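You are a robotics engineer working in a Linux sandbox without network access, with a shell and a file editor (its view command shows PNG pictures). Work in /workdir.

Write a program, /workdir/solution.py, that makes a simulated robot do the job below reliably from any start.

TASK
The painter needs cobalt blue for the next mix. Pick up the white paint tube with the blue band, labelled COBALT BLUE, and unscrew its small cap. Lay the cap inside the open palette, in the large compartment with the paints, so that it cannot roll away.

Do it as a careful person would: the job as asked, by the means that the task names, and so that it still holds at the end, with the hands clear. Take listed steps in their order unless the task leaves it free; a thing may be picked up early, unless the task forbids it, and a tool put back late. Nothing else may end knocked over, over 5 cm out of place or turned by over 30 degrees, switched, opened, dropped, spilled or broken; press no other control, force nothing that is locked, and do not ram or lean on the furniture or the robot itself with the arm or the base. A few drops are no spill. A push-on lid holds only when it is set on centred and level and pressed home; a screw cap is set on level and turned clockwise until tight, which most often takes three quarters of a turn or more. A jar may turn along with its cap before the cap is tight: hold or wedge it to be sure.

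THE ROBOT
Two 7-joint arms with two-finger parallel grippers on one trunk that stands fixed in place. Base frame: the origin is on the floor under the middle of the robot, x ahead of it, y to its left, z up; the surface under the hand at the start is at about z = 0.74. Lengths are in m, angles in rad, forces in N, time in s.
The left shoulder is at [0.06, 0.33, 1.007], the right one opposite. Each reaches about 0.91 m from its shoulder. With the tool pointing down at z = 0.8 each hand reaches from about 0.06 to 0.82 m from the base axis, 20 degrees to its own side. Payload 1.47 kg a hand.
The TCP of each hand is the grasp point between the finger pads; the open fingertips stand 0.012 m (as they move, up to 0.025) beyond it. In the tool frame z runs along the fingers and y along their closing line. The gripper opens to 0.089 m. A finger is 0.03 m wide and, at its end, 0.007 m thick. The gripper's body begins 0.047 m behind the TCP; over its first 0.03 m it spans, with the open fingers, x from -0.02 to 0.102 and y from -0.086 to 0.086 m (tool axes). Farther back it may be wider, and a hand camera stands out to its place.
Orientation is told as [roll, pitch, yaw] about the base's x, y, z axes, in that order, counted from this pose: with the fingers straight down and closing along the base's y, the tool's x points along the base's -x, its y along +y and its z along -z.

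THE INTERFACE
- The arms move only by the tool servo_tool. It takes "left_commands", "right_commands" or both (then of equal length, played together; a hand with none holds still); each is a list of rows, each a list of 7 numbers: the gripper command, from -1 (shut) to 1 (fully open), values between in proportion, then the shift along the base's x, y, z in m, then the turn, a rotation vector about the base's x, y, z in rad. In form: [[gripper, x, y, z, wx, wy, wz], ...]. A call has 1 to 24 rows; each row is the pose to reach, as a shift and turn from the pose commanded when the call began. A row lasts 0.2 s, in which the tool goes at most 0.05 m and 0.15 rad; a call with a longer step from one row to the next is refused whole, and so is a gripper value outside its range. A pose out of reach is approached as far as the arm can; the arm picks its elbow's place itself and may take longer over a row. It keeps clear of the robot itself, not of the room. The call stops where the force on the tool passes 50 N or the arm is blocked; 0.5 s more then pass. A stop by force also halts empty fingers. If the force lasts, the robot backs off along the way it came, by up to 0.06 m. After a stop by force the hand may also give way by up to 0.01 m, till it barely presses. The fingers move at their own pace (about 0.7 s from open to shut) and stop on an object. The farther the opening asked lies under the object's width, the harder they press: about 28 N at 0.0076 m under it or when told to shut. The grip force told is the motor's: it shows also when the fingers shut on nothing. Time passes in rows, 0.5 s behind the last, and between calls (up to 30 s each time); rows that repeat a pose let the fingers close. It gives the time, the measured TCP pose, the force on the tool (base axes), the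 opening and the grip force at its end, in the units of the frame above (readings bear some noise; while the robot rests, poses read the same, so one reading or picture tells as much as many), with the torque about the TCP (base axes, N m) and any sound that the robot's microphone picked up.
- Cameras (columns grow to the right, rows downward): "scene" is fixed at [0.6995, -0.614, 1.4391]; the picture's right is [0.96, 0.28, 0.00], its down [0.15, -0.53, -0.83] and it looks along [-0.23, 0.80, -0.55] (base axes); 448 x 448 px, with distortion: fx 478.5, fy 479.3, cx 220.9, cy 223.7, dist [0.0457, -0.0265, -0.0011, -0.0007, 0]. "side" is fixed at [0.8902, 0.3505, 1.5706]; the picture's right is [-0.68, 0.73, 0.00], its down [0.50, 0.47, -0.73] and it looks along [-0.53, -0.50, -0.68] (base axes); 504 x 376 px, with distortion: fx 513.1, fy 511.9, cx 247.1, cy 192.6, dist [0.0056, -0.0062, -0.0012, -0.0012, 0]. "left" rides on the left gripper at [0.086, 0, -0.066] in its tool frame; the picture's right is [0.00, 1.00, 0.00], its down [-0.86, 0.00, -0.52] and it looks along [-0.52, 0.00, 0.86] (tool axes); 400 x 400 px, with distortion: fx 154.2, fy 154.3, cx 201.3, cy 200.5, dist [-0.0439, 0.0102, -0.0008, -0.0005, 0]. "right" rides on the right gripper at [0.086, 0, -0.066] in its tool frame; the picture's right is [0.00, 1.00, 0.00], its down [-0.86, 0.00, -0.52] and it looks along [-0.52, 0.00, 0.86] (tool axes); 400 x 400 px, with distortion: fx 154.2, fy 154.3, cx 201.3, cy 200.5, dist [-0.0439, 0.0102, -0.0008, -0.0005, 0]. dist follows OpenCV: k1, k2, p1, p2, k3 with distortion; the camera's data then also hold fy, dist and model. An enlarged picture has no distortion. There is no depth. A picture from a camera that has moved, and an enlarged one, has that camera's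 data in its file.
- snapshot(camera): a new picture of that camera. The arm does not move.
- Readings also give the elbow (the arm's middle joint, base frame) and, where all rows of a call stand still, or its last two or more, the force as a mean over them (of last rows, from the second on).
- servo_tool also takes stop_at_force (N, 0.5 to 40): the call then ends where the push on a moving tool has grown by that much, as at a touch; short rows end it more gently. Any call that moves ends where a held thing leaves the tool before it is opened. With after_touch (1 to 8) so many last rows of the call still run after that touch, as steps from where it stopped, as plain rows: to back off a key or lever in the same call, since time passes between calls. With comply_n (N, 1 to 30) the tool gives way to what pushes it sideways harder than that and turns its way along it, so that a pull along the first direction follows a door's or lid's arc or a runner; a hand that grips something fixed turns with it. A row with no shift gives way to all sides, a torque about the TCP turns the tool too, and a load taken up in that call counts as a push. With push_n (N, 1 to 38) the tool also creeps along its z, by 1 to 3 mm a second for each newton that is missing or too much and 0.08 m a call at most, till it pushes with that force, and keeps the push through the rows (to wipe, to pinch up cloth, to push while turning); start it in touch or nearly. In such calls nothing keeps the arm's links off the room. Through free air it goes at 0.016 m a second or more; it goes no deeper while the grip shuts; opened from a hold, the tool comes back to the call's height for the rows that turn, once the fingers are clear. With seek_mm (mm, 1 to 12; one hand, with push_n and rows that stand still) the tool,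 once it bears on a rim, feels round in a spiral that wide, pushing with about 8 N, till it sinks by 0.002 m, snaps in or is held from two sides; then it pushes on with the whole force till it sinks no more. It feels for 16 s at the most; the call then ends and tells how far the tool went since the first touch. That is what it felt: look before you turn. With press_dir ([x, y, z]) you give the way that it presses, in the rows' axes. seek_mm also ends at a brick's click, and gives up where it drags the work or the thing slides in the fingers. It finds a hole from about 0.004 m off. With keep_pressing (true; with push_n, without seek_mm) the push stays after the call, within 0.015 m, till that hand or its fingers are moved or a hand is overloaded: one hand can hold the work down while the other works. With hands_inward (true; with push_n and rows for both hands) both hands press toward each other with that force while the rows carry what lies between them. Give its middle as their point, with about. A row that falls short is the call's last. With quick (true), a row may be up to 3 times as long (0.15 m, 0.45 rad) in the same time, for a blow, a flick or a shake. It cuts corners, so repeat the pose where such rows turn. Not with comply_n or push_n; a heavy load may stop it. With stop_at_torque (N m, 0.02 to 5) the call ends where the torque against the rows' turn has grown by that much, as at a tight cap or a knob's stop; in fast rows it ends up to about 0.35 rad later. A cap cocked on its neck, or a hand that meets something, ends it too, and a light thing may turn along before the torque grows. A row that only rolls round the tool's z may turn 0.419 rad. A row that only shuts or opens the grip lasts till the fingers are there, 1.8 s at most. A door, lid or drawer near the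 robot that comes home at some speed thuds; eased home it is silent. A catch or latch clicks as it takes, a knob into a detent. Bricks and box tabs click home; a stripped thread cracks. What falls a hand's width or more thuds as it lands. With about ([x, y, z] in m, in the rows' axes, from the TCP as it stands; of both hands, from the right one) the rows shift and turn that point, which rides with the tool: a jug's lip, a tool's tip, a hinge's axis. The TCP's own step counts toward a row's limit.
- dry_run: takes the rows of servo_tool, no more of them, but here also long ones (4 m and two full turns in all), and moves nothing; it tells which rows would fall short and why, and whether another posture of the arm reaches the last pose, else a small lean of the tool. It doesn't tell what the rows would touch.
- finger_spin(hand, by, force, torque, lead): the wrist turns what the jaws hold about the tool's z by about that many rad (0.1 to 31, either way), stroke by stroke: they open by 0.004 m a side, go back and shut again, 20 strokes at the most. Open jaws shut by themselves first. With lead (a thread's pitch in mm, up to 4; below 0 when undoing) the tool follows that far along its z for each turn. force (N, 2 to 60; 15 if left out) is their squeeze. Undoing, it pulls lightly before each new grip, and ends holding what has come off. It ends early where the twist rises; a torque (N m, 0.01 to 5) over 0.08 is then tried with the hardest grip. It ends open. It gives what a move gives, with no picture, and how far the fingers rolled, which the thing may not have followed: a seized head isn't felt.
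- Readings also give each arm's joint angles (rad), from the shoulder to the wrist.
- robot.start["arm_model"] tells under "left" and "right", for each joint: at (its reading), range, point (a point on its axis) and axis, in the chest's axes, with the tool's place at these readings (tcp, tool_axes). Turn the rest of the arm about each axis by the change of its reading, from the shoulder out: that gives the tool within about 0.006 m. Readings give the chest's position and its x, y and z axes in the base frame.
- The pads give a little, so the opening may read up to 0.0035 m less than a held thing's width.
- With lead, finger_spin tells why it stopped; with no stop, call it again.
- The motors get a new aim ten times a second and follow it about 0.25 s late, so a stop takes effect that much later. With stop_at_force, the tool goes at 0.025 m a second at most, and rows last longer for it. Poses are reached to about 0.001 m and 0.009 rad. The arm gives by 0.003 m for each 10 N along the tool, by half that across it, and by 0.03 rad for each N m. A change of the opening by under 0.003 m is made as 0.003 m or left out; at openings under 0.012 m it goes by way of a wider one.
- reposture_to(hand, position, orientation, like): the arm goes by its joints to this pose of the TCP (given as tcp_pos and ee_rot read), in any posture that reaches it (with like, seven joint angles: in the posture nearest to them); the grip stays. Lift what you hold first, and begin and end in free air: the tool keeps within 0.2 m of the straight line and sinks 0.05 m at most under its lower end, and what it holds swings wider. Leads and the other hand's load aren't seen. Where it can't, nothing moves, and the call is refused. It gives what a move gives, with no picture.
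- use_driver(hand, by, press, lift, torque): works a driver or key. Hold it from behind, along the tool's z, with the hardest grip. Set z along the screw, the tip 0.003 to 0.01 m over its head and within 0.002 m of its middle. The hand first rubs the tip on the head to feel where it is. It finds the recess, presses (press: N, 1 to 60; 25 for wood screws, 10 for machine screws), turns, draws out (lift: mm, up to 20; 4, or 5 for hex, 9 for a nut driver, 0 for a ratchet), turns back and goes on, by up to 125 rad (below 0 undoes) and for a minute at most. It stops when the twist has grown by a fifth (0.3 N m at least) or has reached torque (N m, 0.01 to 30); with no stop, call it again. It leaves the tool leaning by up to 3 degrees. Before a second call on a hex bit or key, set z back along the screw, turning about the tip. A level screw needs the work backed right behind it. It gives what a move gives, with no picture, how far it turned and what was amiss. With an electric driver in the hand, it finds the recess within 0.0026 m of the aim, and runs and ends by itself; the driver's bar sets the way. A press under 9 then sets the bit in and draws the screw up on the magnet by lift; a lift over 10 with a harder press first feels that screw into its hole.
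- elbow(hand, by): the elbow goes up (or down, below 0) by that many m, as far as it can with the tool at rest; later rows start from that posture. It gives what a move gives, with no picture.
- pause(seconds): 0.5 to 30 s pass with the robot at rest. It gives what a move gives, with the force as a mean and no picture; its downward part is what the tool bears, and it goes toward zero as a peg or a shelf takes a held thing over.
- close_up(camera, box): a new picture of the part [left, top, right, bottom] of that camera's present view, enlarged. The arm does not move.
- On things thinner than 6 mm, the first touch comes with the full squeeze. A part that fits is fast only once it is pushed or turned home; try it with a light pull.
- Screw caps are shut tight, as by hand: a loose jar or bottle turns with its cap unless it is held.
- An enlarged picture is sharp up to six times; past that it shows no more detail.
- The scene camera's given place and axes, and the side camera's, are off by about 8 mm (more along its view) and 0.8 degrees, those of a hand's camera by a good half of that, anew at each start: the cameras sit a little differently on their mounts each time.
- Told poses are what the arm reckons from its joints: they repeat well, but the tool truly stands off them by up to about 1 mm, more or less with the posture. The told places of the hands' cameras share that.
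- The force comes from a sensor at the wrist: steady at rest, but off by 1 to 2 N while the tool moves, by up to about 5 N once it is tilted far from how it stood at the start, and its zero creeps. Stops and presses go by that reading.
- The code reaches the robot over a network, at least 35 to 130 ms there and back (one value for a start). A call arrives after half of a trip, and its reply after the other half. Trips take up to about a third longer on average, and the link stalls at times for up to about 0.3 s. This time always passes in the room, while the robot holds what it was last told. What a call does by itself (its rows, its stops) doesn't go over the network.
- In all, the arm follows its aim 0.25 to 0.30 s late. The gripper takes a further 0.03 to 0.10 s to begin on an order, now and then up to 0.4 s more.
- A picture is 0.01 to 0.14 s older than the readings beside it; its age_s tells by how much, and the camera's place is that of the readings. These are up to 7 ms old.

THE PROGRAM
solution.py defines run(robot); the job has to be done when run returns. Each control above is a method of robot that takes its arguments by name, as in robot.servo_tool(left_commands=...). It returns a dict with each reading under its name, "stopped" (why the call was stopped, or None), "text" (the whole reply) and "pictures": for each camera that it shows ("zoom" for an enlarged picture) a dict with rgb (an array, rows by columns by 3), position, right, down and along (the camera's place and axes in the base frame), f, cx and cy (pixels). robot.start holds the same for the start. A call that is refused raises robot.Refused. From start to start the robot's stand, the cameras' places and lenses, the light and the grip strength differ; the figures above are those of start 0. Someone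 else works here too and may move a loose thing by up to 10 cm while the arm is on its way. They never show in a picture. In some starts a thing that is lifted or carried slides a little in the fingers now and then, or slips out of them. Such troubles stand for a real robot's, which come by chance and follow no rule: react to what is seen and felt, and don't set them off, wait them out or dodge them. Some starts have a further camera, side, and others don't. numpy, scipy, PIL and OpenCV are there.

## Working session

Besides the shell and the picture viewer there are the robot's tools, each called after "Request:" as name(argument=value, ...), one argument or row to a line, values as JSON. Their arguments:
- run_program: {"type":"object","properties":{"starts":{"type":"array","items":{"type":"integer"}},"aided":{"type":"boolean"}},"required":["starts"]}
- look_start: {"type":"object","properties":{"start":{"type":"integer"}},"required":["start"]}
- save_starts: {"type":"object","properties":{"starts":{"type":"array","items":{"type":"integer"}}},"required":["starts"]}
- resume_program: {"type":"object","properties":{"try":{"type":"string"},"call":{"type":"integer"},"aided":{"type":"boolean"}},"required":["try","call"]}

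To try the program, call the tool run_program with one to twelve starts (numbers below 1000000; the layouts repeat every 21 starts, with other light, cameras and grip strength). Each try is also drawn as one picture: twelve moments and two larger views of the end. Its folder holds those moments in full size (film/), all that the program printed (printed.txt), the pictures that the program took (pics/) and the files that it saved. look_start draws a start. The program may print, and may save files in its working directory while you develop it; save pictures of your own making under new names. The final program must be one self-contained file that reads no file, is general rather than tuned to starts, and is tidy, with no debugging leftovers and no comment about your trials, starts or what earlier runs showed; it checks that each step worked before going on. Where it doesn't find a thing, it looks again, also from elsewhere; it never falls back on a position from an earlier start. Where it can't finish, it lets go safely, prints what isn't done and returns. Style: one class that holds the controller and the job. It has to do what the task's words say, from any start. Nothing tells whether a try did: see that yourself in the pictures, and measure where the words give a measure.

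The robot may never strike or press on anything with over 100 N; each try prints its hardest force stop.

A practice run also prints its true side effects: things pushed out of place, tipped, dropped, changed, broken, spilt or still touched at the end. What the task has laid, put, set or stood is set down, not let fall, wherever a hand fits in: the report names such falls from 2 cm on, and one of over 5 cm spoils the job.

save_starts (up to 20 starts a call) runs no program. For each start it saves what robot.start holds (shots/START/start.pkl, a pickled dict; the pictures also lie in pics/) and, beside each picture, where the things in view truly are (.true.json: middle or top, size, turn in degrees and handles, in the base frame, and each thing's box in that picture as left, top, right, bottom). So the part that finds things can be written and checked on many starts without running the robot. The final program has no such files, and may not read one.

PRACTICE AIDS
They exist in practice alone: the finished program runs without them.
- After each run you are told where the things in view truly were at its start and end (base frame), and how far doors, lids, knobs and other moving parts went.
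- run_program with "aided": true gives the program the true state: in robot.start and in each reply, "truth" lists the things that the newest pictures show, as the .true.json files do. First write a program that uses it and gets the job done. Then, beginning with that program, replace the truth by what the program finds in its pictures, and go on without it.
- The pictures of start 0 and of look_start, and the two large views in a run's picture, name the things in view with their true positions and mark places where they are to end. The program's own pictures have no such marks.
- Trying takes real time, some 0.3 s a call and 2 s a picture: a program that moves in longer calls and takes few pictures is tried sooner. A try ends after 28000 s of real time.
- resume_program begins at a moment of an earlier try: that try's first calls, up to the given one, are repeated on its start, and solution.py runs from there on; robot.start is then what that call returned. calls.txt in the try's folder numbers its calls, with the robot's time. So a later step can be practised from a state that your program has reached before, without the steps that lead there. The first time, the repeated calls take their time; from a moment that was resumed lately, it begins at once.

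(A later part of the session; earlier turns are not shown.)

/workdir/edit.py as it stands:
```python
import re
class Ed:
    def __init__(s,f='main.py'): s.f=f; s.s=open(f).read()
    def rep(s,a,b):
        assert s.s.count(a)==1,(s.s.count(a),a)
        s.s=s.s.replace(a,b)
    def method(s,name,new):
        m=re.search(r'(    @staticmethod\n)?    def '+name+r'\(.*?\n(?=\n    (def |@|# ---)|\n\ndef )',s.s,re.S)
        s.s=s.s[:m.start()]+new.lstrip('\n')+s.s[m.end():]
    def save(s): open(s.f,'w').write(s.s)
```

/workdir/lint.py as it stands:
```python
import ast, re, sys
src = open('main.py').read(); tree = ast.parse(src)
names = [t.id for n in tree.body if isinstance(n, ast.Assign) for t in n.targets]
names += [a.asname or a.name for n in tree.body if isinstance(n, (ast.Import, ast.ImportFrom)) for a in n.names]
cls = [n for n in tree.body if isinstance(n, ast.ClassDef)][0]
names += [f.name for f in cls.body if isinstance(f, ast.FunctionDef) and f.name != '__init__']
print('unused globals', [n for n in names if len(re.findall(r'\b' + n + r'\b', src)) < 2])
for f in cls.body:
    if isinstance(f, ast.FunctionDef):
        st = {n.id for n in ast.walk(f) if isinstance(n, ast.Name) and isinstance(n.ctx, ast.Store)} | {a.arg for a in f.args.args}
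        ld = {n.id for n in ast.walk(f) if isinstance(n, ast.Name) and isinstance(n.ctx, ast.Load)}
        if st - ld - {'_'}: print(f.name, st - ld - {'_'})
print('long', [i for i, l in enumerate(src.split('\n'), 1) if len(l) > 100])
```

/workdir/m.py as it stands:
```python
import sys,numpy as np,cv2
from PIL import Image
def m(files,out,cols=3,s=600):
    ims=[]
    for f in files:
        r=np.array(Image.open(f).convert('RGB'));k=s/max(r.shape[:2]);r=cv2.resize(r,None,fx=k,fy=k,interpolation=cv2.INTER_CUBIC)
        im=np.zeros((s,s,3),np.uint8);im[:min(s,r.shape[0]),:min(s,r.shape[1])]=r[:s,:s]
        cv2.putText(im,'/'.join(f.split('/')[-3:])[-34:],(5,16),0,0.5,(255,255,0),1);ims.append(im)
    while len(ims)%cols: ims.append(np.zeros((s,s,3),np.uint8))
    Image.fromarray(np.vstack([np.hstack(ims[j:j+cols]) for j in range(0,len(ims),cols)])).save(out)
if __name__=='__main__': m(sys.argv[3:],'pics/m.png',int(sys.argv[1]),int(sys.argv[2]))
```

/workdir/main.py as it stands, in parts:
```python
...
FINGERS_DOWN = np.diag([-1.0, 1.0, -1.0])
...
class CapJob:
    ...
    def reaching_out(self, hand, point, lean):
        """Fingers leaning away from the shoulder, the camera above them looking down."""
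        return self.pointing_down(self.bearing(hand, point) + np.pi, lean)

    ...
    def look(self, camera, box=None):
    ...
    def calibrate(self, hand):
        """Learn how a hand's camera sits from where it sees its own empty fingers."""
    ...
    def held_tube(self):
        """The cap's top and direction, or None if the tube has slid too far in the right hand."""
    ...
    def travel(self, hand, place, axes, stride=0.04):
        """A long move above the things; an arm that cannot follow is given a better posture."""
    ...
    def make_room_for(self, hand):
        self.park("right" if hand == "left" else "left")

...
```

```bash
cd /workdir && R=runs/025_start; ls ${R}116/pics/*zoom.png | head -4; ls ${R}110/pics/*zoom.png | head -4; python3 m.py 2 600 ${R}116/pics/012_zoom.png ${R}116/pics/077_zoom.png ${R}110/pics/012_zoom.png ${R}110/pics/074_zoom.png
```

```text
runs/025_start116/pics/005_zoom.png
runs/025_start116/pics/008_zoom.png
runs/025_start116/pics/012_zoom.png
runs/025_start116/pics/021_zoom.png
runs/025_start110/pics/005_zoom.png
runs/025_start110/pics/008_zoom.png
runs/025_start110/pics/012_zoom.png
runs/025_start110/pics/021_zoom.png
```

View /workdir/pics/m.png

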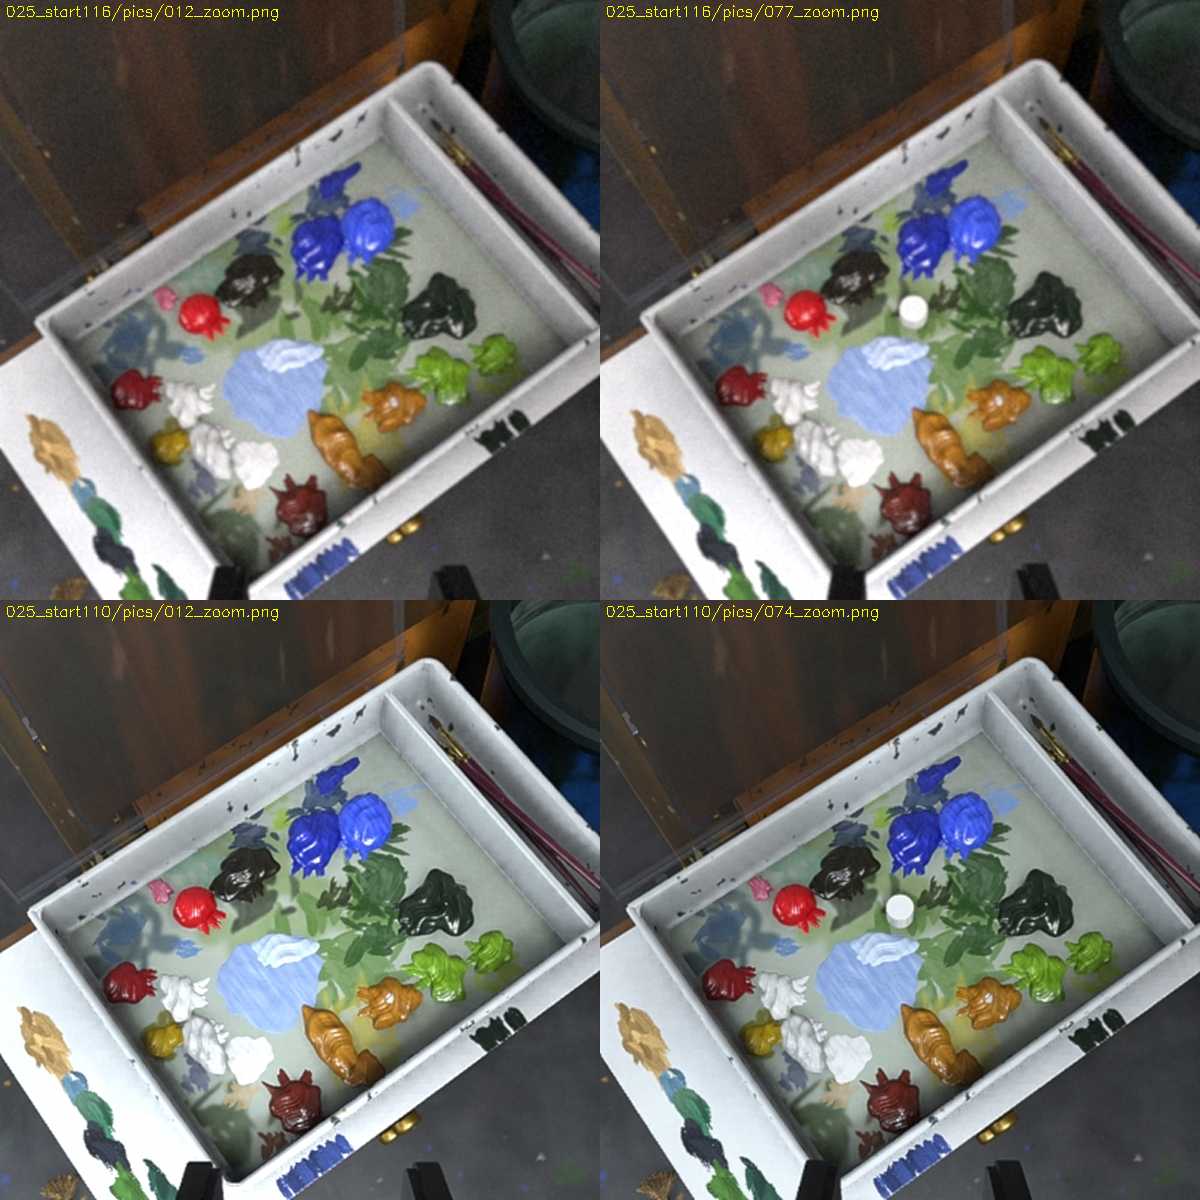

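```bash
cd /workdir && python3 - <<'EOF'
from edit import Ed
e = Ed()
e.method('view_palette', '''
    def view_palette(self, hand):
        """A close picture of the large compartment, from one side always, without the fingers."""
        axes = self.reaching_out(hand, self.palette["middle"], 0.6)
        self.make_room_for(hand)
        self.travel(hand, self.palette["middle"] - axes @ [0.04, 0, 0.29], axes)
        return self.look(hand, AHEAD_BOX)
''')
e.rep('WIDE_BOX = [70, 30, 330, 290]\n', 'WIDE_BOX = [70, 30, 330, 290]\nAHEAD_BOX = [112, 32, 288, 208]\n')
e.rep('from one side always, without the fingers', 'always from one side, without the fingers')
e.save()
EOF
python3 lint.py; cp main.py solution.py; cp main.py main_v5.py; md5sum solution.py
```

```text
unused globals []
long []
b495a5e2cb9cbfefd0177b00233757a4  solution.py
```

Request:
run_program(
  starts=[118,119,120,121,122,123,124,125,126,127,128,129],
)

```text
start 118: the program ran to its end; ended at 234 s after 125 calls; force stops 0; side effects: none; picture: runs/027_start118/film.png
truly, at the start (base frame, m): paint tube middle [0.43, 0.004, 0.748], turned -180.0 degrees; tube cap middle [0.43, 0.059, 0.756], turned -180.0 degrees
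truly, at the end (base frame, m): paint tube middle [0.43, 0.003, 0.748], turned 0.0 degrees; water mister middle [0.57, 0.54, 0.852], turned -90.0 degrees; rigger brush middle [0.761, -0.257, 0.914], turned 5.0 degrees; paint tube middle [0.636, 0.384, 0.748], turned 98.0 degrees; detail brush middle [0.769, -0.266, 0.901], turned 5.0 degrees; round brush middle [0.772, -0.246, 0.901], turned 5.0 degrees; tube cap middle [0.69, 0.392, 0.756], turned 98.0 degrees
truly, parts that move: upper paint drawer slides from 0 (shut) to 155 (open) mm: 0 at the start, 0 to 0 on the way, 0 at the end; palette lid turns from 0 (shut) to 109 (open) degrees: 109 at the start, 109 to 109 on the way, 109 at the end; lower paint drawer slides from 0 (shut) to 155 (open) mm: 0 at the start, 0 to 0 on the way, 0 at the end; bucket handle turns from -36 (shut) to 100 (open) degrees: -36 at the start, -36 to -36 on the way, -36 at the end; easel frame turns from 0 (shut) to 7 (open) degrees: 0 at the start, 0 to 0 on the way, 0 at the end
Done: the cap is unscrewed and lies in the palette's large compartment.

start 119: the program ran to its end; ended at 160 s after 63 calls; force stops 0; side effects: none; picture: runs/027_start119/film.png
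truly, at the start (base frame, m): paint tube middle [0.43, 0.004, 0.748], turned -180.0 degrees; tube cap middle [0.43, 0.059, 0.756], turned -180.0 degrees
truly, at the end (base frame, m): paint tube middle [0.431, 0.003, 0.748], turned 180.0 degrees; water mister middle [0.57, 0.54, 0.852], turned -90.0 degrees; rigger brush middle [0.761, -0.257, 0.914], turned 5.0 degrees; paint tube middle [0.636, 0.384, 0.748], turned 98.0 degrees; detail brush middle [0.769, -0.266, 0.901], turned 5.0 degrees; round brush middle [0.772, -0.246, 0.901], turned 5.0 degrees; tube cap middle [0.735, -0.107, 0.903], turned -38.0 degrees; tube cap middle [0.69, 0.392, 0.756], turned 98.0 degrees
truly, parts that move: upper paint drawer slides from 0 (shut) to 155 (open) mm: 0 at the start, 0 to 0 on the way, 0 at the end; palette lid turns from 0 (shut) to 109 (open) degrees: 109 at the start, 109 to 109 on the way, 109 at the end; lower paint drawer slides from 0 (shut) to 155 (open) mm: 0 at the start, 0 to 0 on the way, 0 at the end; bucket handle turns from -36 (shut) to 100 (open) degrees: -36 at the start, -36 to -36 on the way, -36 at the end
Done: the cap is unscrewed and lies in the palette's large compartment.

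start 120: the program ran to its end; ended at 160 s after 63 calls; force stops 0; side effects: none; picture: runs/027_start120/film.png
truly, at the start (base frame, m): paint tube middle [0.43, 0.004, 0.748], turned -180.0 degrees; tube cap middle [0.43, 0.059, 0.756], turned -180.0 degrees; palette middle [0.762, -0.121, 0.909], turned -175.0 degrees; test board middle [0.755, -0.087, 0.89], turned -175.0 degrees
truly, at the end (base frame, m): paint tube middle [0.43, 0.005, 0.748], turned 180.0 degrees; water mister trigger middle [0.57, 0.57, 0.92], turned to -0.0 degrees (shut 0.0, open 20.0); water mister middle [0.57, 0.54, 0.852], turned -90.0 degrees; rigger brush middle [0.761, -0.257, 0.914], turned 5.0 degrees; paint tube middle [0.636, 0.384, 0.748], turned 98.0 degrees; detail brush middle [0.769, -0.266, 0.901], turned 5.0 degrees; round brush middle [0.772, -0.246, 0.901], turned 5.0 degrees; tube cap middle [0.69, 0.392, 0.756], turned 98.0 degrees
truly, parts that move: upper paint drawer slides from 0 (shut) to 155 (open) mm: 0 at the start, 0 to 0 on the way, 0 at the end; palette lid turns from 0 (shut) to 109 (open) degrees: 109 at the start, 109 to 109 on the way, 109 at the end; lower paint drawer slides from 0 (shut) to 155 (open) mm: 0 at the start, 0 to 0 on the way, 0 at the end; water mister trigger turns from 0 (shut) to 20 (open) degrees: -0 at the start, -0 to -0 on the way, -0 at the end; bucket handle turns from -36 (shut) to 100 (open) degrees: -36 at the start, -36 to -36 on the way, -36 at the end; easel frame turns from 0 (shut) to 7 (open) degrees: 0 at the start, 0 to 0 on the way, 0 at the end
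Done: the cap is unscrewed and lies in the palette's large compartment.

start 121: the program ran to its end; ended at 145 s after 65 calls; force stops 0; side effects: none; picture: runs/027_start121/film.png
truly, at the start (base frame, m): paint tube middle [0.43, 0.004, 0.748], turned -180.0 degrees; tube cap middle [0.43, 0.059, 0.756], turned -180.0 degrees
truly, at the end (base frame, m): paint tube middle [0.431, 0.005, 0.748], turned 180.0 degrees; water mister middle [0.57, 0.54, 0.852], turned -90.0 degrees; rigger brush middle [0.761, -0.257, 0.914], turned 5.0 degrees; paint tube middle [0.636, 0.384, 0.748], turned 98.0 degrees; detail brush middle [0.769, -0.266, 0.901], turned 5.0 degrees; round brush middle [0.772, -0.246, 0.901], turned 5.0 degrees; tube cap middle [0.69, 0.392, 0.756], turned 98.0 degrees
truly, parts that move: upper paint drawer slides from 0 (shut) to 155 (open) mm: 0 at the start, 0 to 0 on the way, 0 at the end; palette lid turns from 0 (shut) to 109 (open) degrees: 109 at the start, 109 to 109 on the way, 109 at the end; lower paint drawer slides from 0 (shut) to 155 (open) mm: 0 at the start, 0 to 0 on the way, 0 at the end; bucket handle turns from -36 (shut) to 100 (open) degrees: -36 at the start, -36 to -36 on the way, -36 at the end; easel frame turns from 0 (shut) to 7 (open) degrees: 0 at the start, 0 to 0 on the way, 0 at the end
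Done: the cap is unscrewed and lies in the palette's large compartment.

start 122: the program ran to its end; ended at 158 s after 63 calls; force stops 0; side effects: none; picture: runs/027_start122/film.png
truly, at the start (base frame, m): paint tube middle [0.43, 0.004, 0.748], turned -180.0 degrees; tube cap middle [0.43, 0.059, 0.756], turned -180.0 degrees
truly, at the end (base frame, m): paint tube middle [0.428, 0.003, 0.748], turned -179.0 degrees; water mister middle [0.57, 0.54, 0.852], turned -90.0 degrees; rigger brush middle [0.761, -0.257, 0.914], turned 5.0 degrees; paint tube middle [0.636, 0.384, 0.748], turned 98.0 degrees; detail brush middle [0.769, -0.266, 0.901], turned 5.0 degrees; round brush middle [0.772, -0.246, 0.901], turned 5.0 degrees; tube cap middle [0.69, 0.392, 0.756], turned 98.0 degrees
truly, parts that move: upper paint drawer slides from 0 (shut) to 155 (open) mm: 0 at the start, 0 to 0 on the way, 0 at the end; palette lid turns from 0 (shut) to 109 (open) degrees: 109 at the start, 109 to 109 on the way, 109 at the end; lower paint drawer slides from 0 (shut) to 155 (open) mm: 0 at the start, 0 to 0 on the way, 0 at the end; bucket handle turns from -36 (shut) to 100 (open) degrees: -36 at the start, -36 to -36 on the way, -36 at the end; easel frame turns from 0 (shut) to 7 (open) degrees: 0 at the start, 0 to 0 on the way, 0 at the end
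Done: the cap is unscrewed and lies in the palette's large compartment.

start 123: the program ran to its end; ended at 156 s after 63 calls; force stops 0; side effects: none; picture: runs/027_start123/film.png
truly, at the start (base frame, m): paint tube middle [0.43, 0.004, 0.748], turned -180.0 degrees; tube cap middle [0.43, 0.059, 0.756], turned -180.0 degrees
truly, at the end (base frame, m): paint tube middle [0.429, 0.005, 0.748], turned 179.0 degrees; water mister middle [0.57, 0.54, 0.852], turned -90.0 degrees; rigger brush middle [0.761, -0.258, 0.914], turned 5.0 degrees; paint tube middle [0.636, 0.384, 0.748], turned 98.0 degrees; detail brush middle [0.769, -0.267, 0.901], turned 5.0 degrees; round brush middle [0.771, -0.247, 0.901], turned 5.0 degrees; tube cap middle [0.731, -0.106, 0.903], turned -43.0 degrees
truly, parts that move: upper paint drawer slides from 0 (shut) to 155 (open) mm: 0 at the start, 0 to 0 on the way, 0 at the end; palette lid turns from 0 (shut) to 109 (open) degrees: 109 at the start, 109 to 109 on the way, 109 at the end; lower paint drawer slides from 0 (shut) to 155 (open) mm: 0 at the start, 0 to 0 on the way, 0 at the end; bucket handle turns from -36 (shut) to 100 (open) degrees: -36 at the start, -36 to -36 on the way, -36 at the end
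Done: the cap is unscrewed and lies in the palette's large compartment.

start 124: the program ran to its end; ended at 157 s after 63 calls; force stops 0; side effects: none; picture: runs/027_start124/film.png
truly, at the start (base frame, m): paint tube middle [0.43, 0.004, 0.748], turned -180.0 degrees; tube cap middle [0.43, 0.059, 0.756], turned -180.0 degrees
truly, at the end (base frame, m): paint tube middle [0.429, 0.005, 0.748], turned 180.0 degrees; water mister middle [0.57, 0.54, 0.852], turned -90.0 degrees; rigger brush middle [0.761, -0.257, 0.914], turned 5.0 degrees; paint tube middle [0.636, 0.384, 0.748], turned 98.0 degrees; detail brush middle [0.769, -0.266, 0.901], turned 5.0 degrees; round brush middle [0.772, -0.246, 0.901], turned 5.0 degrees; tube cap middle [0.69, 0.392, 0.756], turned 98.0 degrees
truly, parts that move: upper paint drawer slides from 0 (shut) to 155 (open) mm: 0 at the start, 0 to 0 on the way, 0 at the end; palette lid turns from 0 (shut) to 109 (open) degrees: 109 at the start, 109 to 109 on the way, 109 at the end; lower paint drawer slides from 0 (shut) to 155 (open) mm: 0 at the start, 0 to 0 on the way, 0 at the end; bucket handle turns from -36 (shut) to 100 (open) degrees: -36 at the start, -36 to -36 on the way, -36 at the end; easel frame turns from 0 (shut) to 7 (open) degrees: 0 at the start, 0 to 0 on the way, 0 at the end
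Done: the cap is unscrewed and lies in the palette's large compartment.

start 125: the program ran to its end; ended at 153 s after 63 calls; force stops 0; side effects: none; picture: runs/027_start125/film.png
truly, at the start (base frame, m): paint tube middle [0.43, 0.004, 0.748], turned -180.0 degrees; tube cap middle [0.43, 0.059, 0.756], turned -180.0 degrees
truly, at the end (base frame, m): paint tube middle [0.431, 0.005, 0.748], turned -180.0 degrees; water mister middle [0.57, 0.54, 0.852], turned -90.0 degrees; rigger brush middle [0.761, -0.257, 0.914], turned 5.0 degrees; paint tube middle [0.636, 0.384, 0.748], turned 98.0 degrees; detail brush middle [0.769, -0.266, 0.901], turned 5.0 degrees; round brush middle [0.772, -0.246, 0.901], turned 5.0 degrees; tube cap middle [0.69, 0.392, 0.756], turned 98.0 degrees
truly, parts that move: upper paint drawer slides from 0 (shut) to 155 (open) mm: 0 at the start, 0 to 0 on the way, 0 at the end; palette lid turns from 0 (shut) to 109 (open) degrees: 109 at the start, 109 to 109 on the way, 109 at the end; lower paint drawer slides from 0 (shut) to 155 (open) mm: 0 at the start, 0 to 0 on the way, 0 at the end; bucket handle turns from -36 (shut) to 100 (open) degrees: -36 at the start, -36 to -36 on the way, -36 at the end; easel frame turns from 0 (shut) to 7 (open) degrees: 0 at the start, 0 to 0 on the way, 0 at the end
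Done: the cap is unscrewed and lies in the palette's large compartment.

start 126: the program ran to its end; ended at 231 s after 118 calls; force stops 0; side effects: none; picture: runs/027_start126/film.png
truly, at the start (base frame, m): paint tube middle [0.48, 0.004, 0.748], turned -180.0 degrees; tube cap middle [0.48, 0.059, 0.756], turned -180.0 degrees
truly, at the end (base frame, m): paint tube middle [0.479, 0.005, 0.748], turned -1.0 degrees; water mister middle [0.62, 0.54, 0.852], turned -90.0 degrees; paint tube middle [0.686, 0.384, 0.748], turned 98.0 degrees; rigger brush middle [0.811, -0.257, 0.914], turned 5.0 degrees
truly, parts that move: upper paint drawer slides from 0 (shut) to 155 (open) mm: 0 at the start, 0 to 0 on the way, 0 at the end; palette lid turns from 0 (shut) to 109 (open) degrees: 109 at the start, 109 to 109 on the way, 109 at the end; lower paint drawer slides from 0 (shut) to 155 (open) mm: 0 at the start, 0 to 0 on the way, 0 at the end; bucket handle turns from -36 (shut) to 100 (open) degrees: -36 at the start, -36 to -36 on the way, -36 at the end
Done: the cap is unscrewed and lies in the palette's large compartment.

start 127: the program ran to its end; ended at 157 s after 63 calls; force stops 0; side effects: none; picture: runs/027_start127/film.png
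truly, at the start (base frame, m): paint tube middle [0.43, 0.054, 0.748], turned -180.0 degrees; tube cap middle [0.43, 0.109, 0.756], turned -180.0 degrees
truly, at the end (base frame, m): paint tube middle [0.429, 0.055, 0.748], turned 180.0 degrees; water mister middle [0.57, 0.59, 0.852], turned -90.0 degrees; rigger brush middle [0.761, -0.209, 0.914], turned 6.0 degrees; paint tube middle [0.636, 0.434, 0.748], turned 98.0 degrees; detail brush middle [0.769, -0.218, 0.901], turned 6.0 degrees; round brush middle [0.771, -0.199, 0.901], turned 6.0 degrees
truly, parts that move: upper paint drawer slides from 0 (shut) to 155 (open) mm: 0 at the start, 0 to 0 on the way, 0 at the end; palette lid turns from 0 (shut) to 109 (open) degrees: 109 at the start, 109 to 109 on the way, 109 at the end; lower paint drawer slides from 0 (shut) to 155 (open) mm: 0 at the start, 0 to 0 on the way, 0 at the end; easel frame turns from 0 (shut) to 7 (open) degrees: 0 at the start, 0 to 0 on the way, 0 at the end; bucket handle turns from -36 (shut) to 100 (open) degrees: -36 at the start, -36 to -36 on the way, -36 at the end
Done: the cap is unscrewed and lies in the palette's large compartment.

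start 128: the program ran to its end; ended at 159 s after 63 calls; force stops 0; side effects: none; picture: runs/027_start128/film.png
truly, at the start (base frame, m): paint tube middle [0.43, 0.004, 0.748], turned -180.0 degrees; tube cap middle [0.43, 0.059, 0.756], turned -180.0 degrees; palette middle [0.762, -0.121, 0.909], turned -175.0 degrees
truly, at the end (base frame, m): paint tube middle [0.429, 0.005, 0.748], turned 180.0 degrees; water mister middle [0.57, 0.54, 0.852], turned -90.0 degrees; rigger brush middle [0.761, -0.257, 0.914], turned 5.0 degrees; paint tube middle [0.636, 0.384, 0.748], turned 98.0 degrees; detail brush middle [0.769, -0.266, 0.901], turned 5.0 degrees; round brush middle [0.772, -0.246, 0.901], turned 5.0 degrees; tube cap middle [0.69, 0.392, 0.756], turned 98.0 degrees
truly, parts that move: upper paint drawer slides from 0 (shut) to 155 (open) mm: 0 at the start, 0 to 0 on the way, 0 at the end; palette lid turns from 0 (shut) to 109 (open) degrees: 109 at the start, 109 to 109 on the way, 109 at the end; lower paint drawer slides from 0 (shut) to 155 (open) mm: 0 at the start, 0 to 0 on the way, 0 at the end; easel frame turns from 0 (shut) to 7 (open) degrees: 0 at the start, 0 to 0 on the way, 0 at the end
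Done: the cap is unscrewed and lies in the palette's large compartment.

start 129: the program ran to its end; ended at 159 s after 65 calls; force stops 0; side effects: none; picture: runs/027_start129/film.png
truly, at the start (base frame, m): paint tube middle [0.48, 0.004, 0.748], turned -180.0 degrees; tube cap middle [0.48, 0.059, 0.756], turned -180.0 degrees
truly, at the end (base frame, m): paint tube middle [0.479, 0.005, 0.748], turned 180.0 degrees; water mister middle [0.62, 0.54, 0.852], turned -90.0 degrees; rigger brush middle [0.811, -0.258, 0.914], turned 5.0 degrees; paint tube middle [0.686, 0.384, 0.748], turned 98.0 degrees
truly, parts that move: upper paint drawer slides from 0 (shut) to 155 (open) mm: 0 at the start, 0 to 0 on the way, 0 at the end; palette lid turns from 0 (shut) to 109 (open) degrees: 109 at the start, 109 to 109 on the way, 109 at the end; lower paint drawer slides from 0 (shut) to 155 (open) mm: 0 at the start, 0 to 0 on the way, 0 at the end; bucket handle turns from -36 (shut) to 100 (open) degrees: -36 at the start, -36 to -36 on the way, -36 at the end
Done: the cap is unscrewed and lies in the palette's large compartment.
```

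```bash
cd /workdir && python3 m.py 4 450 $(for d in runs/027_*; do ls $d/pics/*_zoom.png | tail -1; done) && cp pics/m.png pics/ends.png; for s in 118 126; do echo "-- $s"; awk '{printf "%s:%s ", $2, substr($4,1,3)}' runs/027_start$s/calls.txt; echo; ls runs/027_start$s/pics/*.png | xargs -n1 basename | tr '\n' ' '; echo; done; python3 tpal.py 'runs/027_*'
```

```text
-- 118
1.2:ser 2.9:ser 8.1:ser 8.2:clo 8.5:sna 10.5:ser 10.6:clo 10.8:sna 14.7:ser 14.8:clo 15.8:ser 18.4:ser 23.0:ser 27.2:ser 27.3:sna 29.0:ser 29.1:clo 29.4:clo 32.9:ser 33.0:clo 35.8:ser 35.9:clo 37.6:ser 38.6:ser 39.6:ser 40.7:ser 42.9:ser 43.0:clo 45.9:ser 46.0:clo 46.5:ser 47.8:ser 50.0:ser 51.9:ser 53.1:ser 54.1:ser 56.5:ser 56.6:sna 58.7:ser 58.8:clo 59.1:clo 62.6:ser 62.7:clo 65.5:ser 65.6:clo 67.2:ser 68.2:ser 69.2:ser 70.3:ser 71.4:pau 72.6:ser 74.0:ser 75.5:ser 75.6:sna 77.5:ser 77.6:clo 77.8:clo 81.4:ser 81.5:clo 84.4:ser 84.5:clo 86.2:ser 87.3:ser 88.3:ser 89.2:ser 90.3:pau 92.6:ser 92.7:clo 94.8:ser 97.0:ser 97.8:ser 100.6:ser 101.8:ser 103.6:ser 104.5:ser 105.8:ser 105.9:sna 107.8:ser 107.9:clo 108.2:clo 111.7:ser 111.8:clo 114.6:ser 114.7:clo 116.4:ser 117.4:ser 118.4:ser 119.5:ser 121.7:ser 121.8:clo 124.8:ser 124.9:clo 128.2:ser 131.2:ser 131.3:clo 134.6:ser 137.6:ser 137.7:clo 139.4:ser 139.5:clo 140.6:ser 141.6:ser 144.9:ser 145.7:ser 193.8:fin 195.8:ser 197.2:ser 198.7:ser 201.1:ser 201.9:ser 204.6:ser 205.8:ser 207.7:ser 210.5:ser 214.4:ser 218.1:ser 220.7:ser 220.8:sna 222.6:ser 225.8:ser 226.8:ser 228.2:ser 230.4:ser 230.5:clo 233.7:ser 
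000_left.png 000_right.png 000_scene.png 000_side.png 005_zoom.png 006_left.png 008_zoom.png 009_left.png 012_zoom.png 018_right.png 021_zoom.png 022_zoom.png 024_zoom.png 027_zoom.png 034_zoom.png 036_zoom.png 046_right.png 048_zoom.png 049_zoom.png 052_zoom.png 054_zoom.png 065_right.png 067_zoom.png 068_zoom.png 071_zoom.png 073_zoom.png 082_zoom.png 093_right.png 095_zoom.png 096_zoom.png 099_zoom.png 101_zoom.png 108_zoom.png 111_zoom.png 114_zoom.png 118_zoom.png 120_zoom.png 142_left.png 149_zoom.png 
-- 126
1.2:ser 2.8:ser 8.0:ser 8.1:clo 8.6:sna 10.5:ser 10.6:clo 10.8:sna 14.6:ser 14.7:clo 15.9:ser 19.5:ser 23.9:ser 28.1:ser 28.2:sna 30.1:ser 30.2:clo 30.5:clo 34.0:ser 34.1:clo 37.0:ser 37.1:clo 38.6:ser 39.6:ser 40.8:ser 42.0:ser 43.6:ser 45.2:ser 45.3:sna 47.3:ser 47.4:clo 47.7:clo 51.1:ser 51.2:clo 54.0:ser 54.1:clo 55.9:ser 56.9:ser 57.9:ser 58.9:ser 61.1:ser 61.2:clo 64.9:ser 65.0:clo 68.3:ser 71.3:ser 71.4:clo 74.6:ser 77.6:ser 77.7:clo 79.3:ser 79.4:clo 80.6:ser 81.6:ser 84.8:ser 86.2:ser 87.2:ser 88.5:ser 111.1:fin 112.1:ser 113.5:ser 115.6:ser 117.6:ser 118.8:ser 119.9:ser 122.2:ser 122.3:sna 124.3:ser 124.4:clo 124.7:clo 128.2:ser 128.2:clo 131.1:ser 131.2:clo 132.7:ser 133.7:ser 134.7:ser 136.1:ser 138.3:ser 138.4:clo 143.0:ser 146.0:ser 146.1:clo 149.3:ser 152.4:ser 152.5:clo 155.8:ser 158.9:ser 159.0:clo 160.6:ser 160.7:clo 161.7:ser 163.1:ser 166.3:ser 167.6:ser 168.7:ser 170.0:ser 191.1:fin 192.9:ser 194.3:ser 195.7:ser 197.9:ser 198.7:ser 201.5:ser 202.7:ser 204.5:ser 207.5:ser 211.3:ser 215.0:ser 217.7:ser 217.8:sna 219.4:ser 222.5:ser 223.6:ser 224.9:ser 226.9:ser 227.0:clo 231.1:ser 
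000_left.png 000_right.png 000_scene.png 000_side.png 005_zoom.png 006_left.png 008_zoom.png 009_left.png 012_zoom.png 018_right.png 021_zoom.png 022_zoom.png 024_zoom.png 027_zoom.png 035_right.png 038_zoom.png 039_zoom.png 041_zoom.png 044_zoom.png 051_zoom.png 053_zoom.png 057_zoom.png 061_zoom.png 063_zoom.png 082_right.png 085_zoom.png 086_zoom.png 088_zoom.png 091_zoom.png 098_zoom.png 102_zoom.png 105_zoom.png 109_zoom.png 111_zoom.png 135_left.png 142_zoom.png 
```

View /workdir/pics/ends.png

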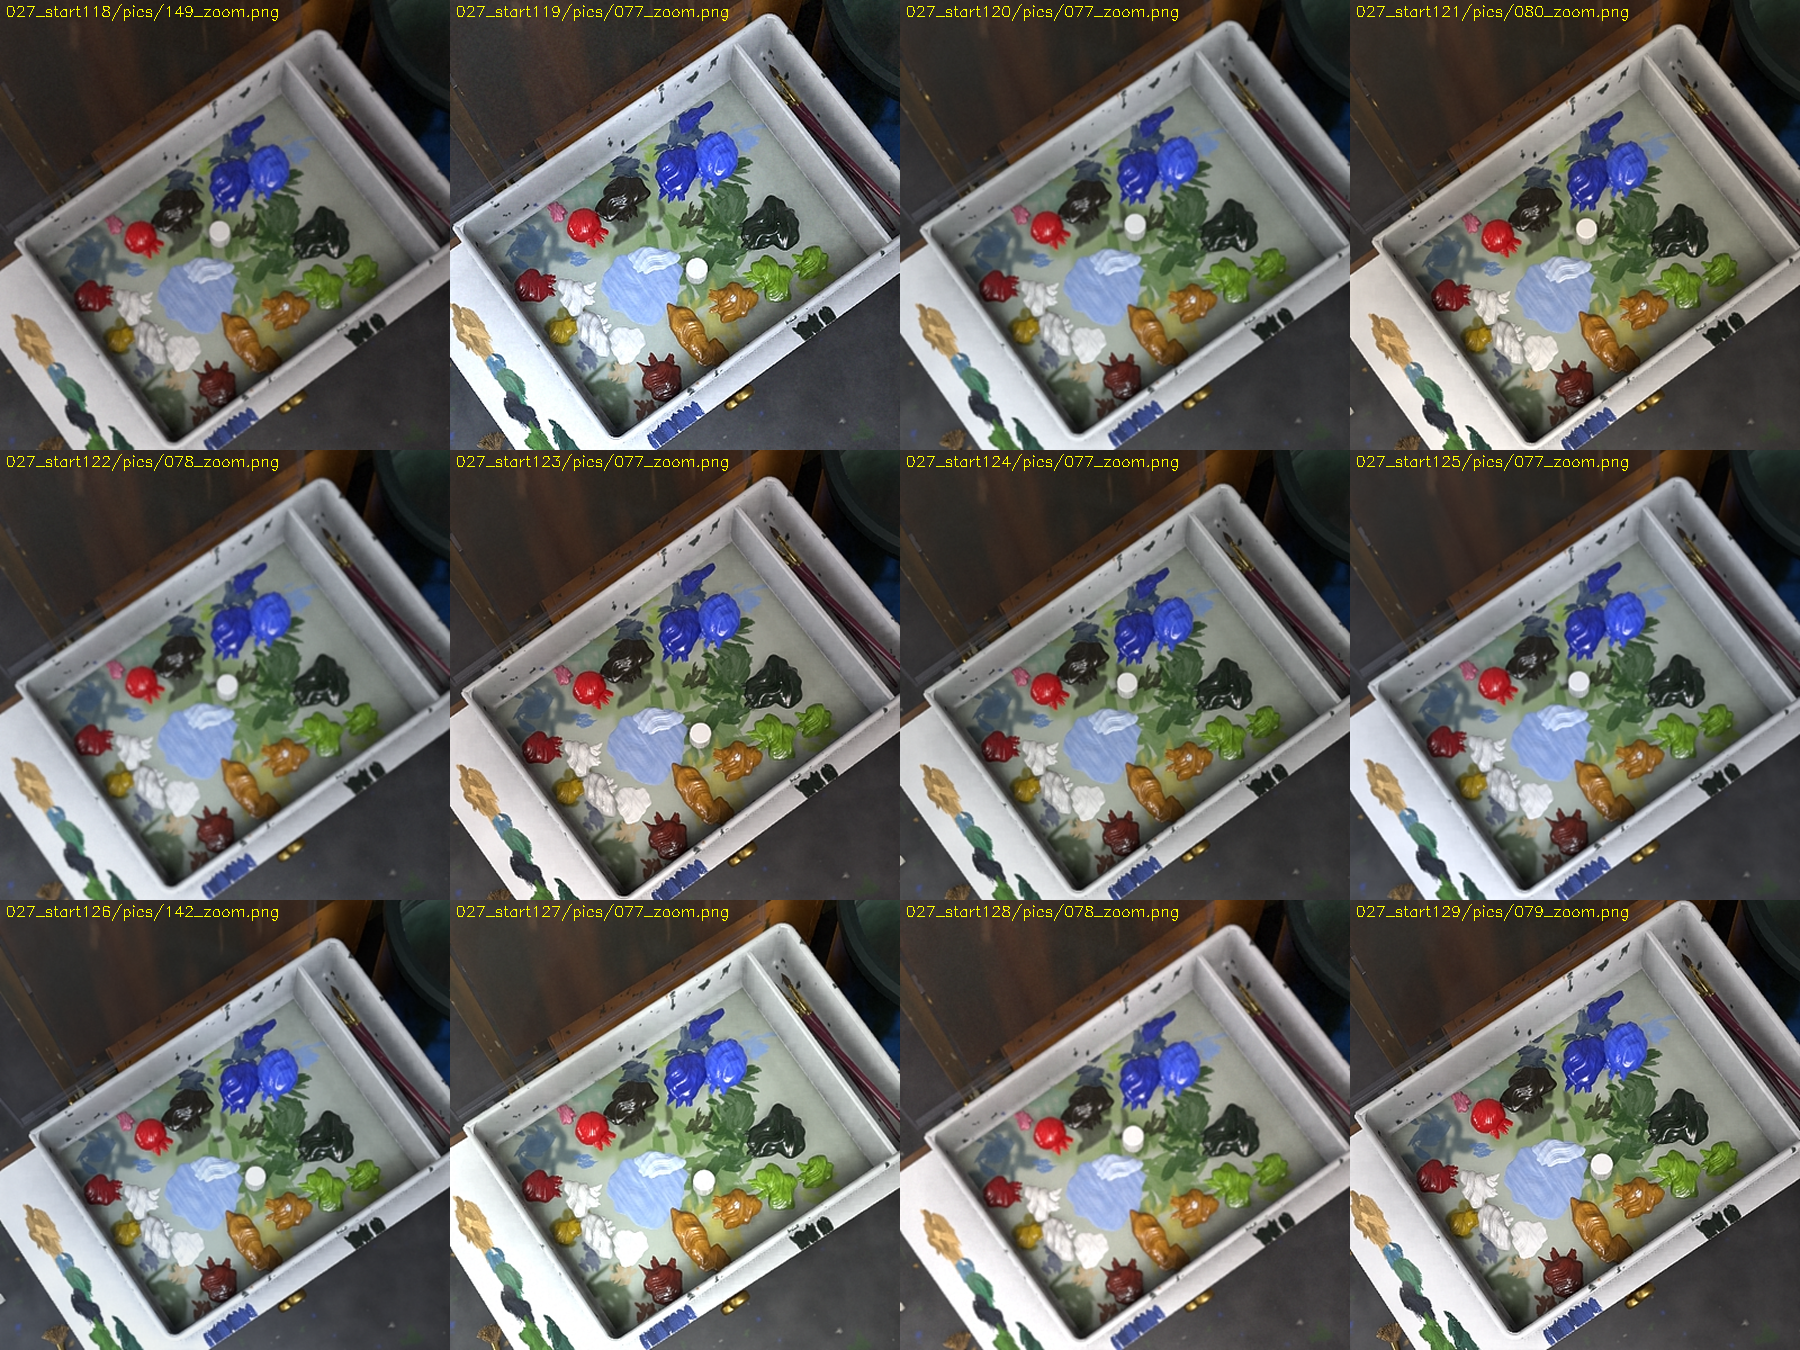

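```bash
cd /workdir && A=runs/027_start118/pics; B=runs/027_start126/pics; python3 m.py 4 420 $A/034_zoom.png $A/036_zoom.png $A/046_right.png $A/065_right.png $A/082_zoom.png $A/093_right.png $A/108_zoom.png $B/018_right.png $B/035_right.png $B/063_zoom.png $B/082_right.png $B/088_zoom.png
```

```text
(no output)
```

View /workdir/pics/m.png

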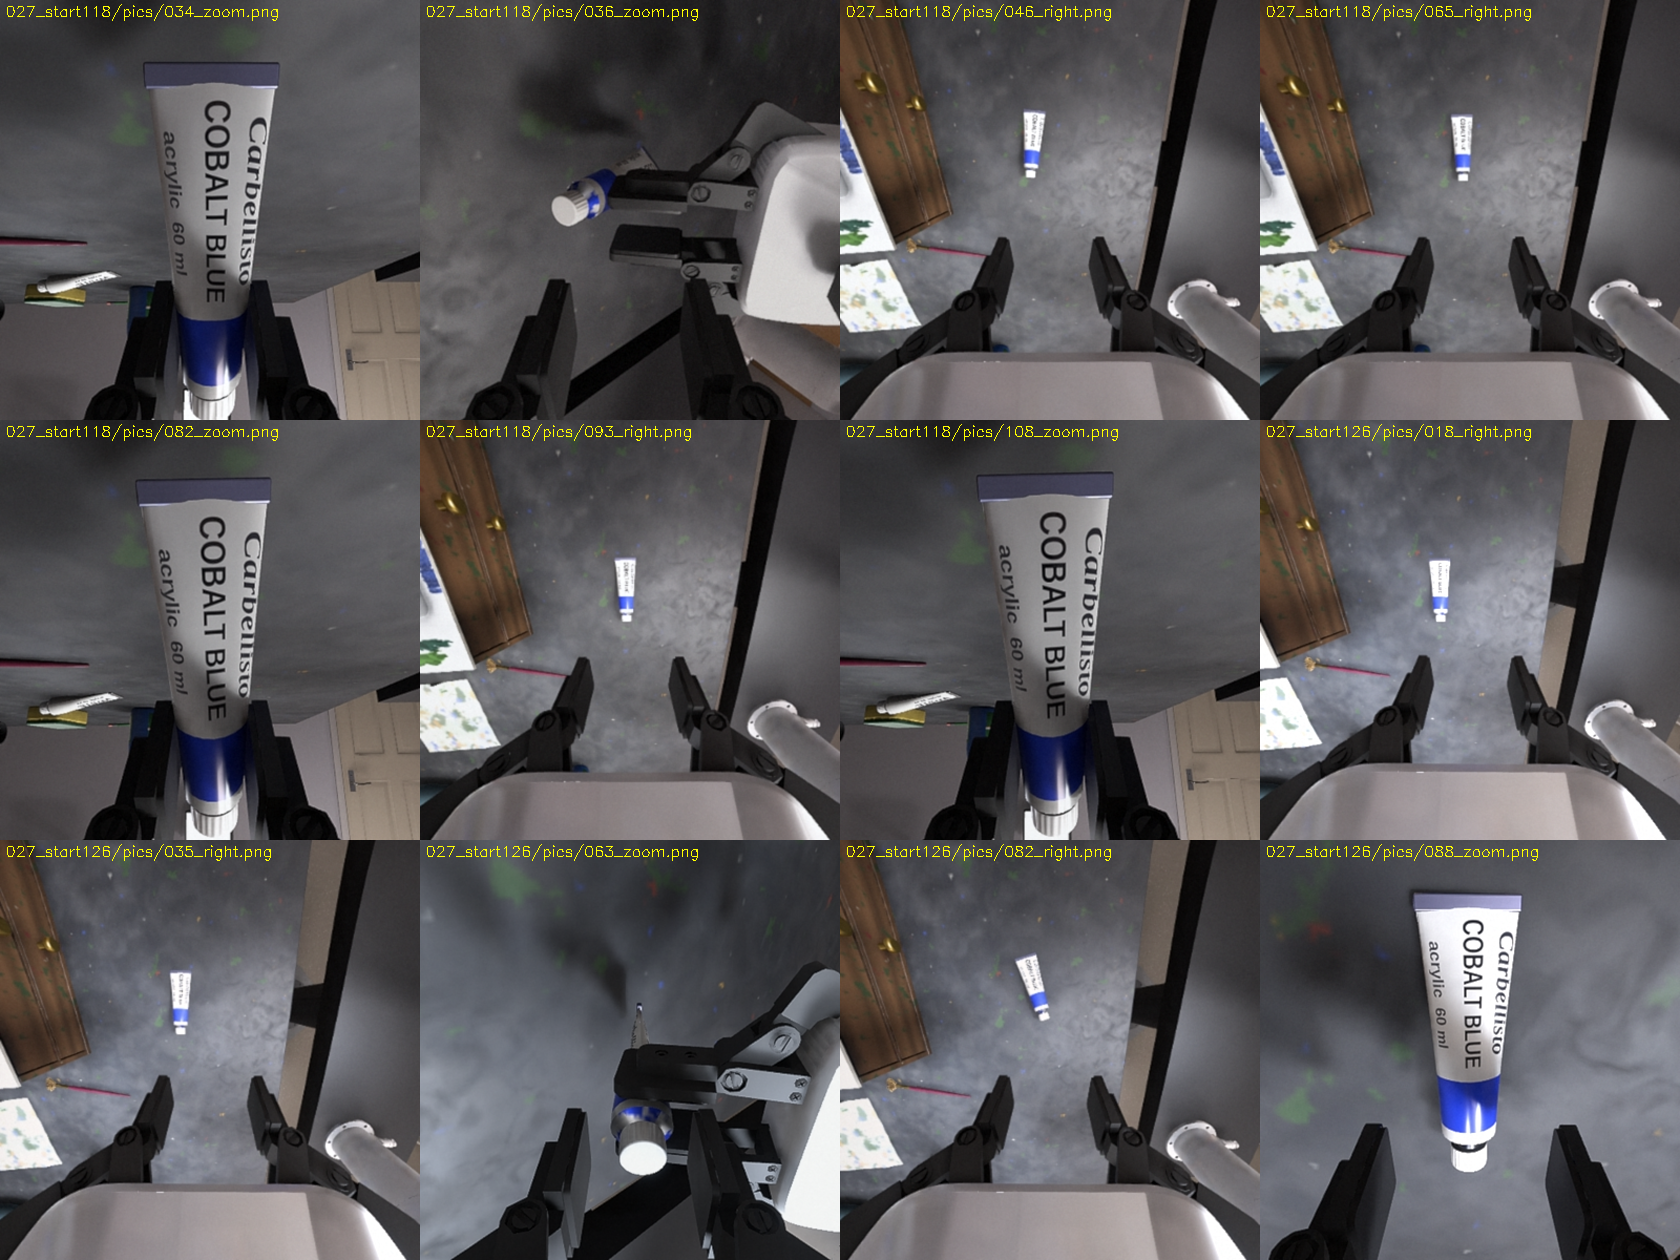

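View /workdir/runs/027_start126/film.png

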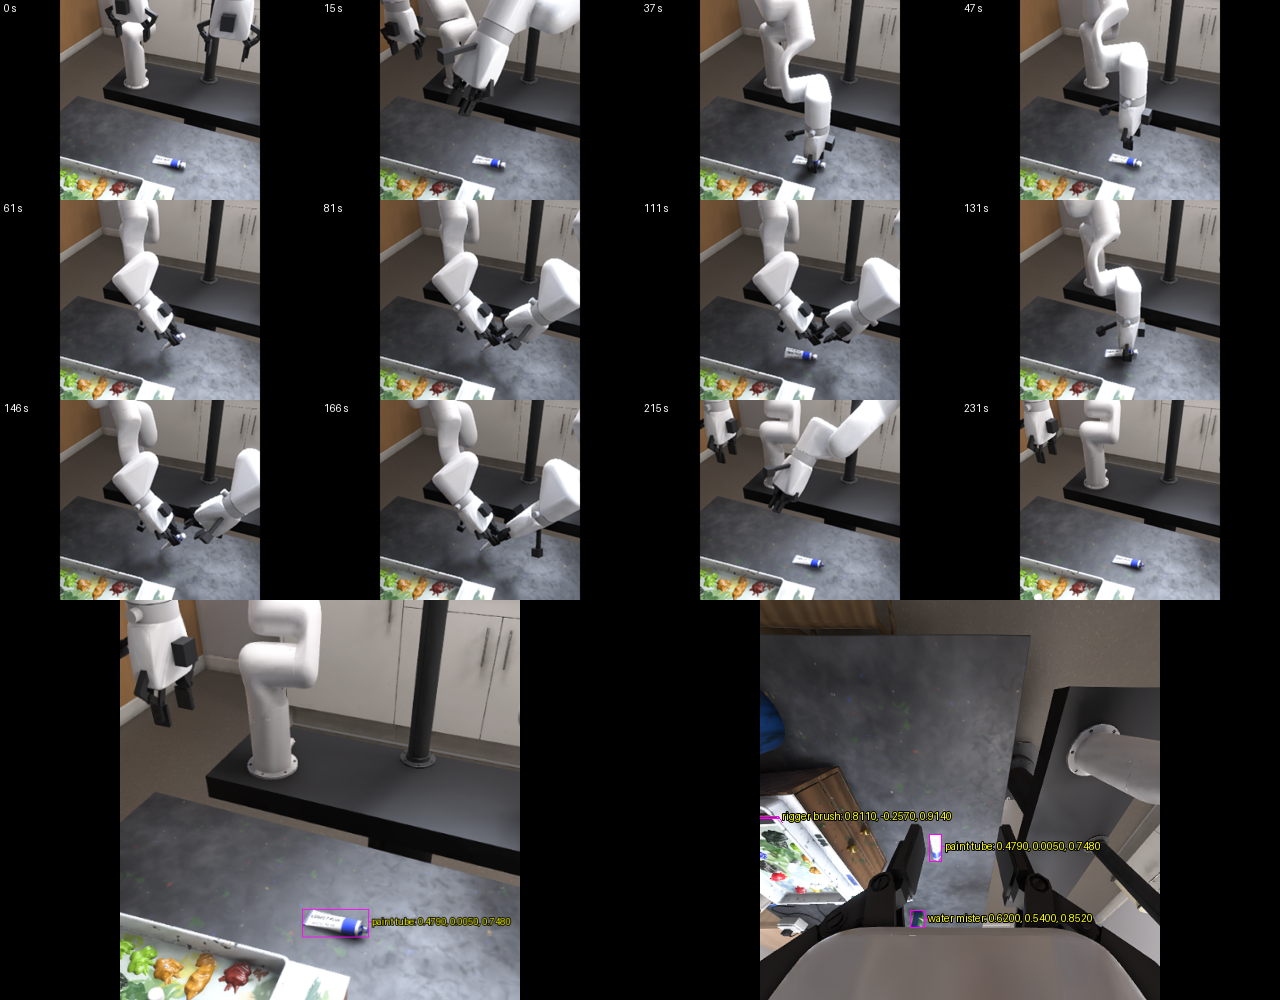

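```bash
cd /workdir && cat > theld.py <<'EOF'
import json, sys, types, numpy as np
from PIL import Image
from scipy.spatial.transform import Rotation
import main
np.set_printoptions(suppress=True, precision=4)
def load(f):
    d = json.load(open(f[:-4] + '.json')); d['rgb'] = np.array(Image.open(f).convert('RGB')); return d
class J(main.CapJob):
    def pose(s, h): return s.P
    def look(s, c, box=None): return dict(s.pic, hand=c, tool_axes=s.P[1])
    def fit(s, *a, **k):
        r = super().fit(*a, **k); print('  fit', sys._getframe(1).f_code.co_name, round(float(r[0]), 2), r[1]); return r
    def at(s, f):
        s.pic = load(f); C = np.array([s.pic[k] for k in ('right', 'down', 'along')]).T
        A = C @ s.M.T; s.P = (np.array(s.pic['position']) - A @ [0.086, 0, -0.066], A)
d = 'runs/027_start118/pics/'
j = J(types.SimpleNamespace(start={}))
p0 = load(d + '000_right.png'); j.M = main.FINGERS_DOWN.T @ np.array([p0[k] for k in ('right', 'down', 'along')]).T; print(j.M)
for cal, held in (('021', '034'), ('067', '082'), ('095', '108')):
    j.state = {'right_gripper_width': 0.058}; j.at(d + cal + '_zoom.png'); j.calibrate('right')
    j.state = {'right_gripper_width': 0.026}; j.at(d + held + '_zoom.png'); print(j.held_tube())
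EOF
python3 theld.py; md5sum solution.py main.py
```

```text
[[-0.0005 -0.8559 -0.5171]
 [ 1.     -0.0003 -0.0004]
 [ 0.0001 -0.5171  0.8559]]
  fit calibrate 0.84 [0.001  0.0004 0.0011]
  fit held_tube 0.45 [-0.0005 -0.0013 -0.0145  0.005 ]
(array([0.4395, 0.0416, 0.8521]), array([-0.0004,  0.6459,  0.7634]))
  fit calibrate 0.85 [ 0.0003 -0.     -0.0003]
  fit held_tube 0.37 [-0.0022 -0.0016 -0.0148 -0.115 ]
(array([0.4413, 0.04  , 0.8504]), array([0.0065, 0.6497, 0.7602]))
  fit calibrate 0.84 [ 0.0001 -0.     -0.0002]
  fit held_tube 0.48 [ 0.0078 -0.0005 -0.0225 -0.086 ]
(array([0.4385, 0.0538, 0.852 ]), array([0.0039, 0.6475, 0.7621]))
b495a5e2cb9cbfefd0177b00233757a4  solution.py
b495a5e2cb9cbfefd0177b00233757a4  main.py
```

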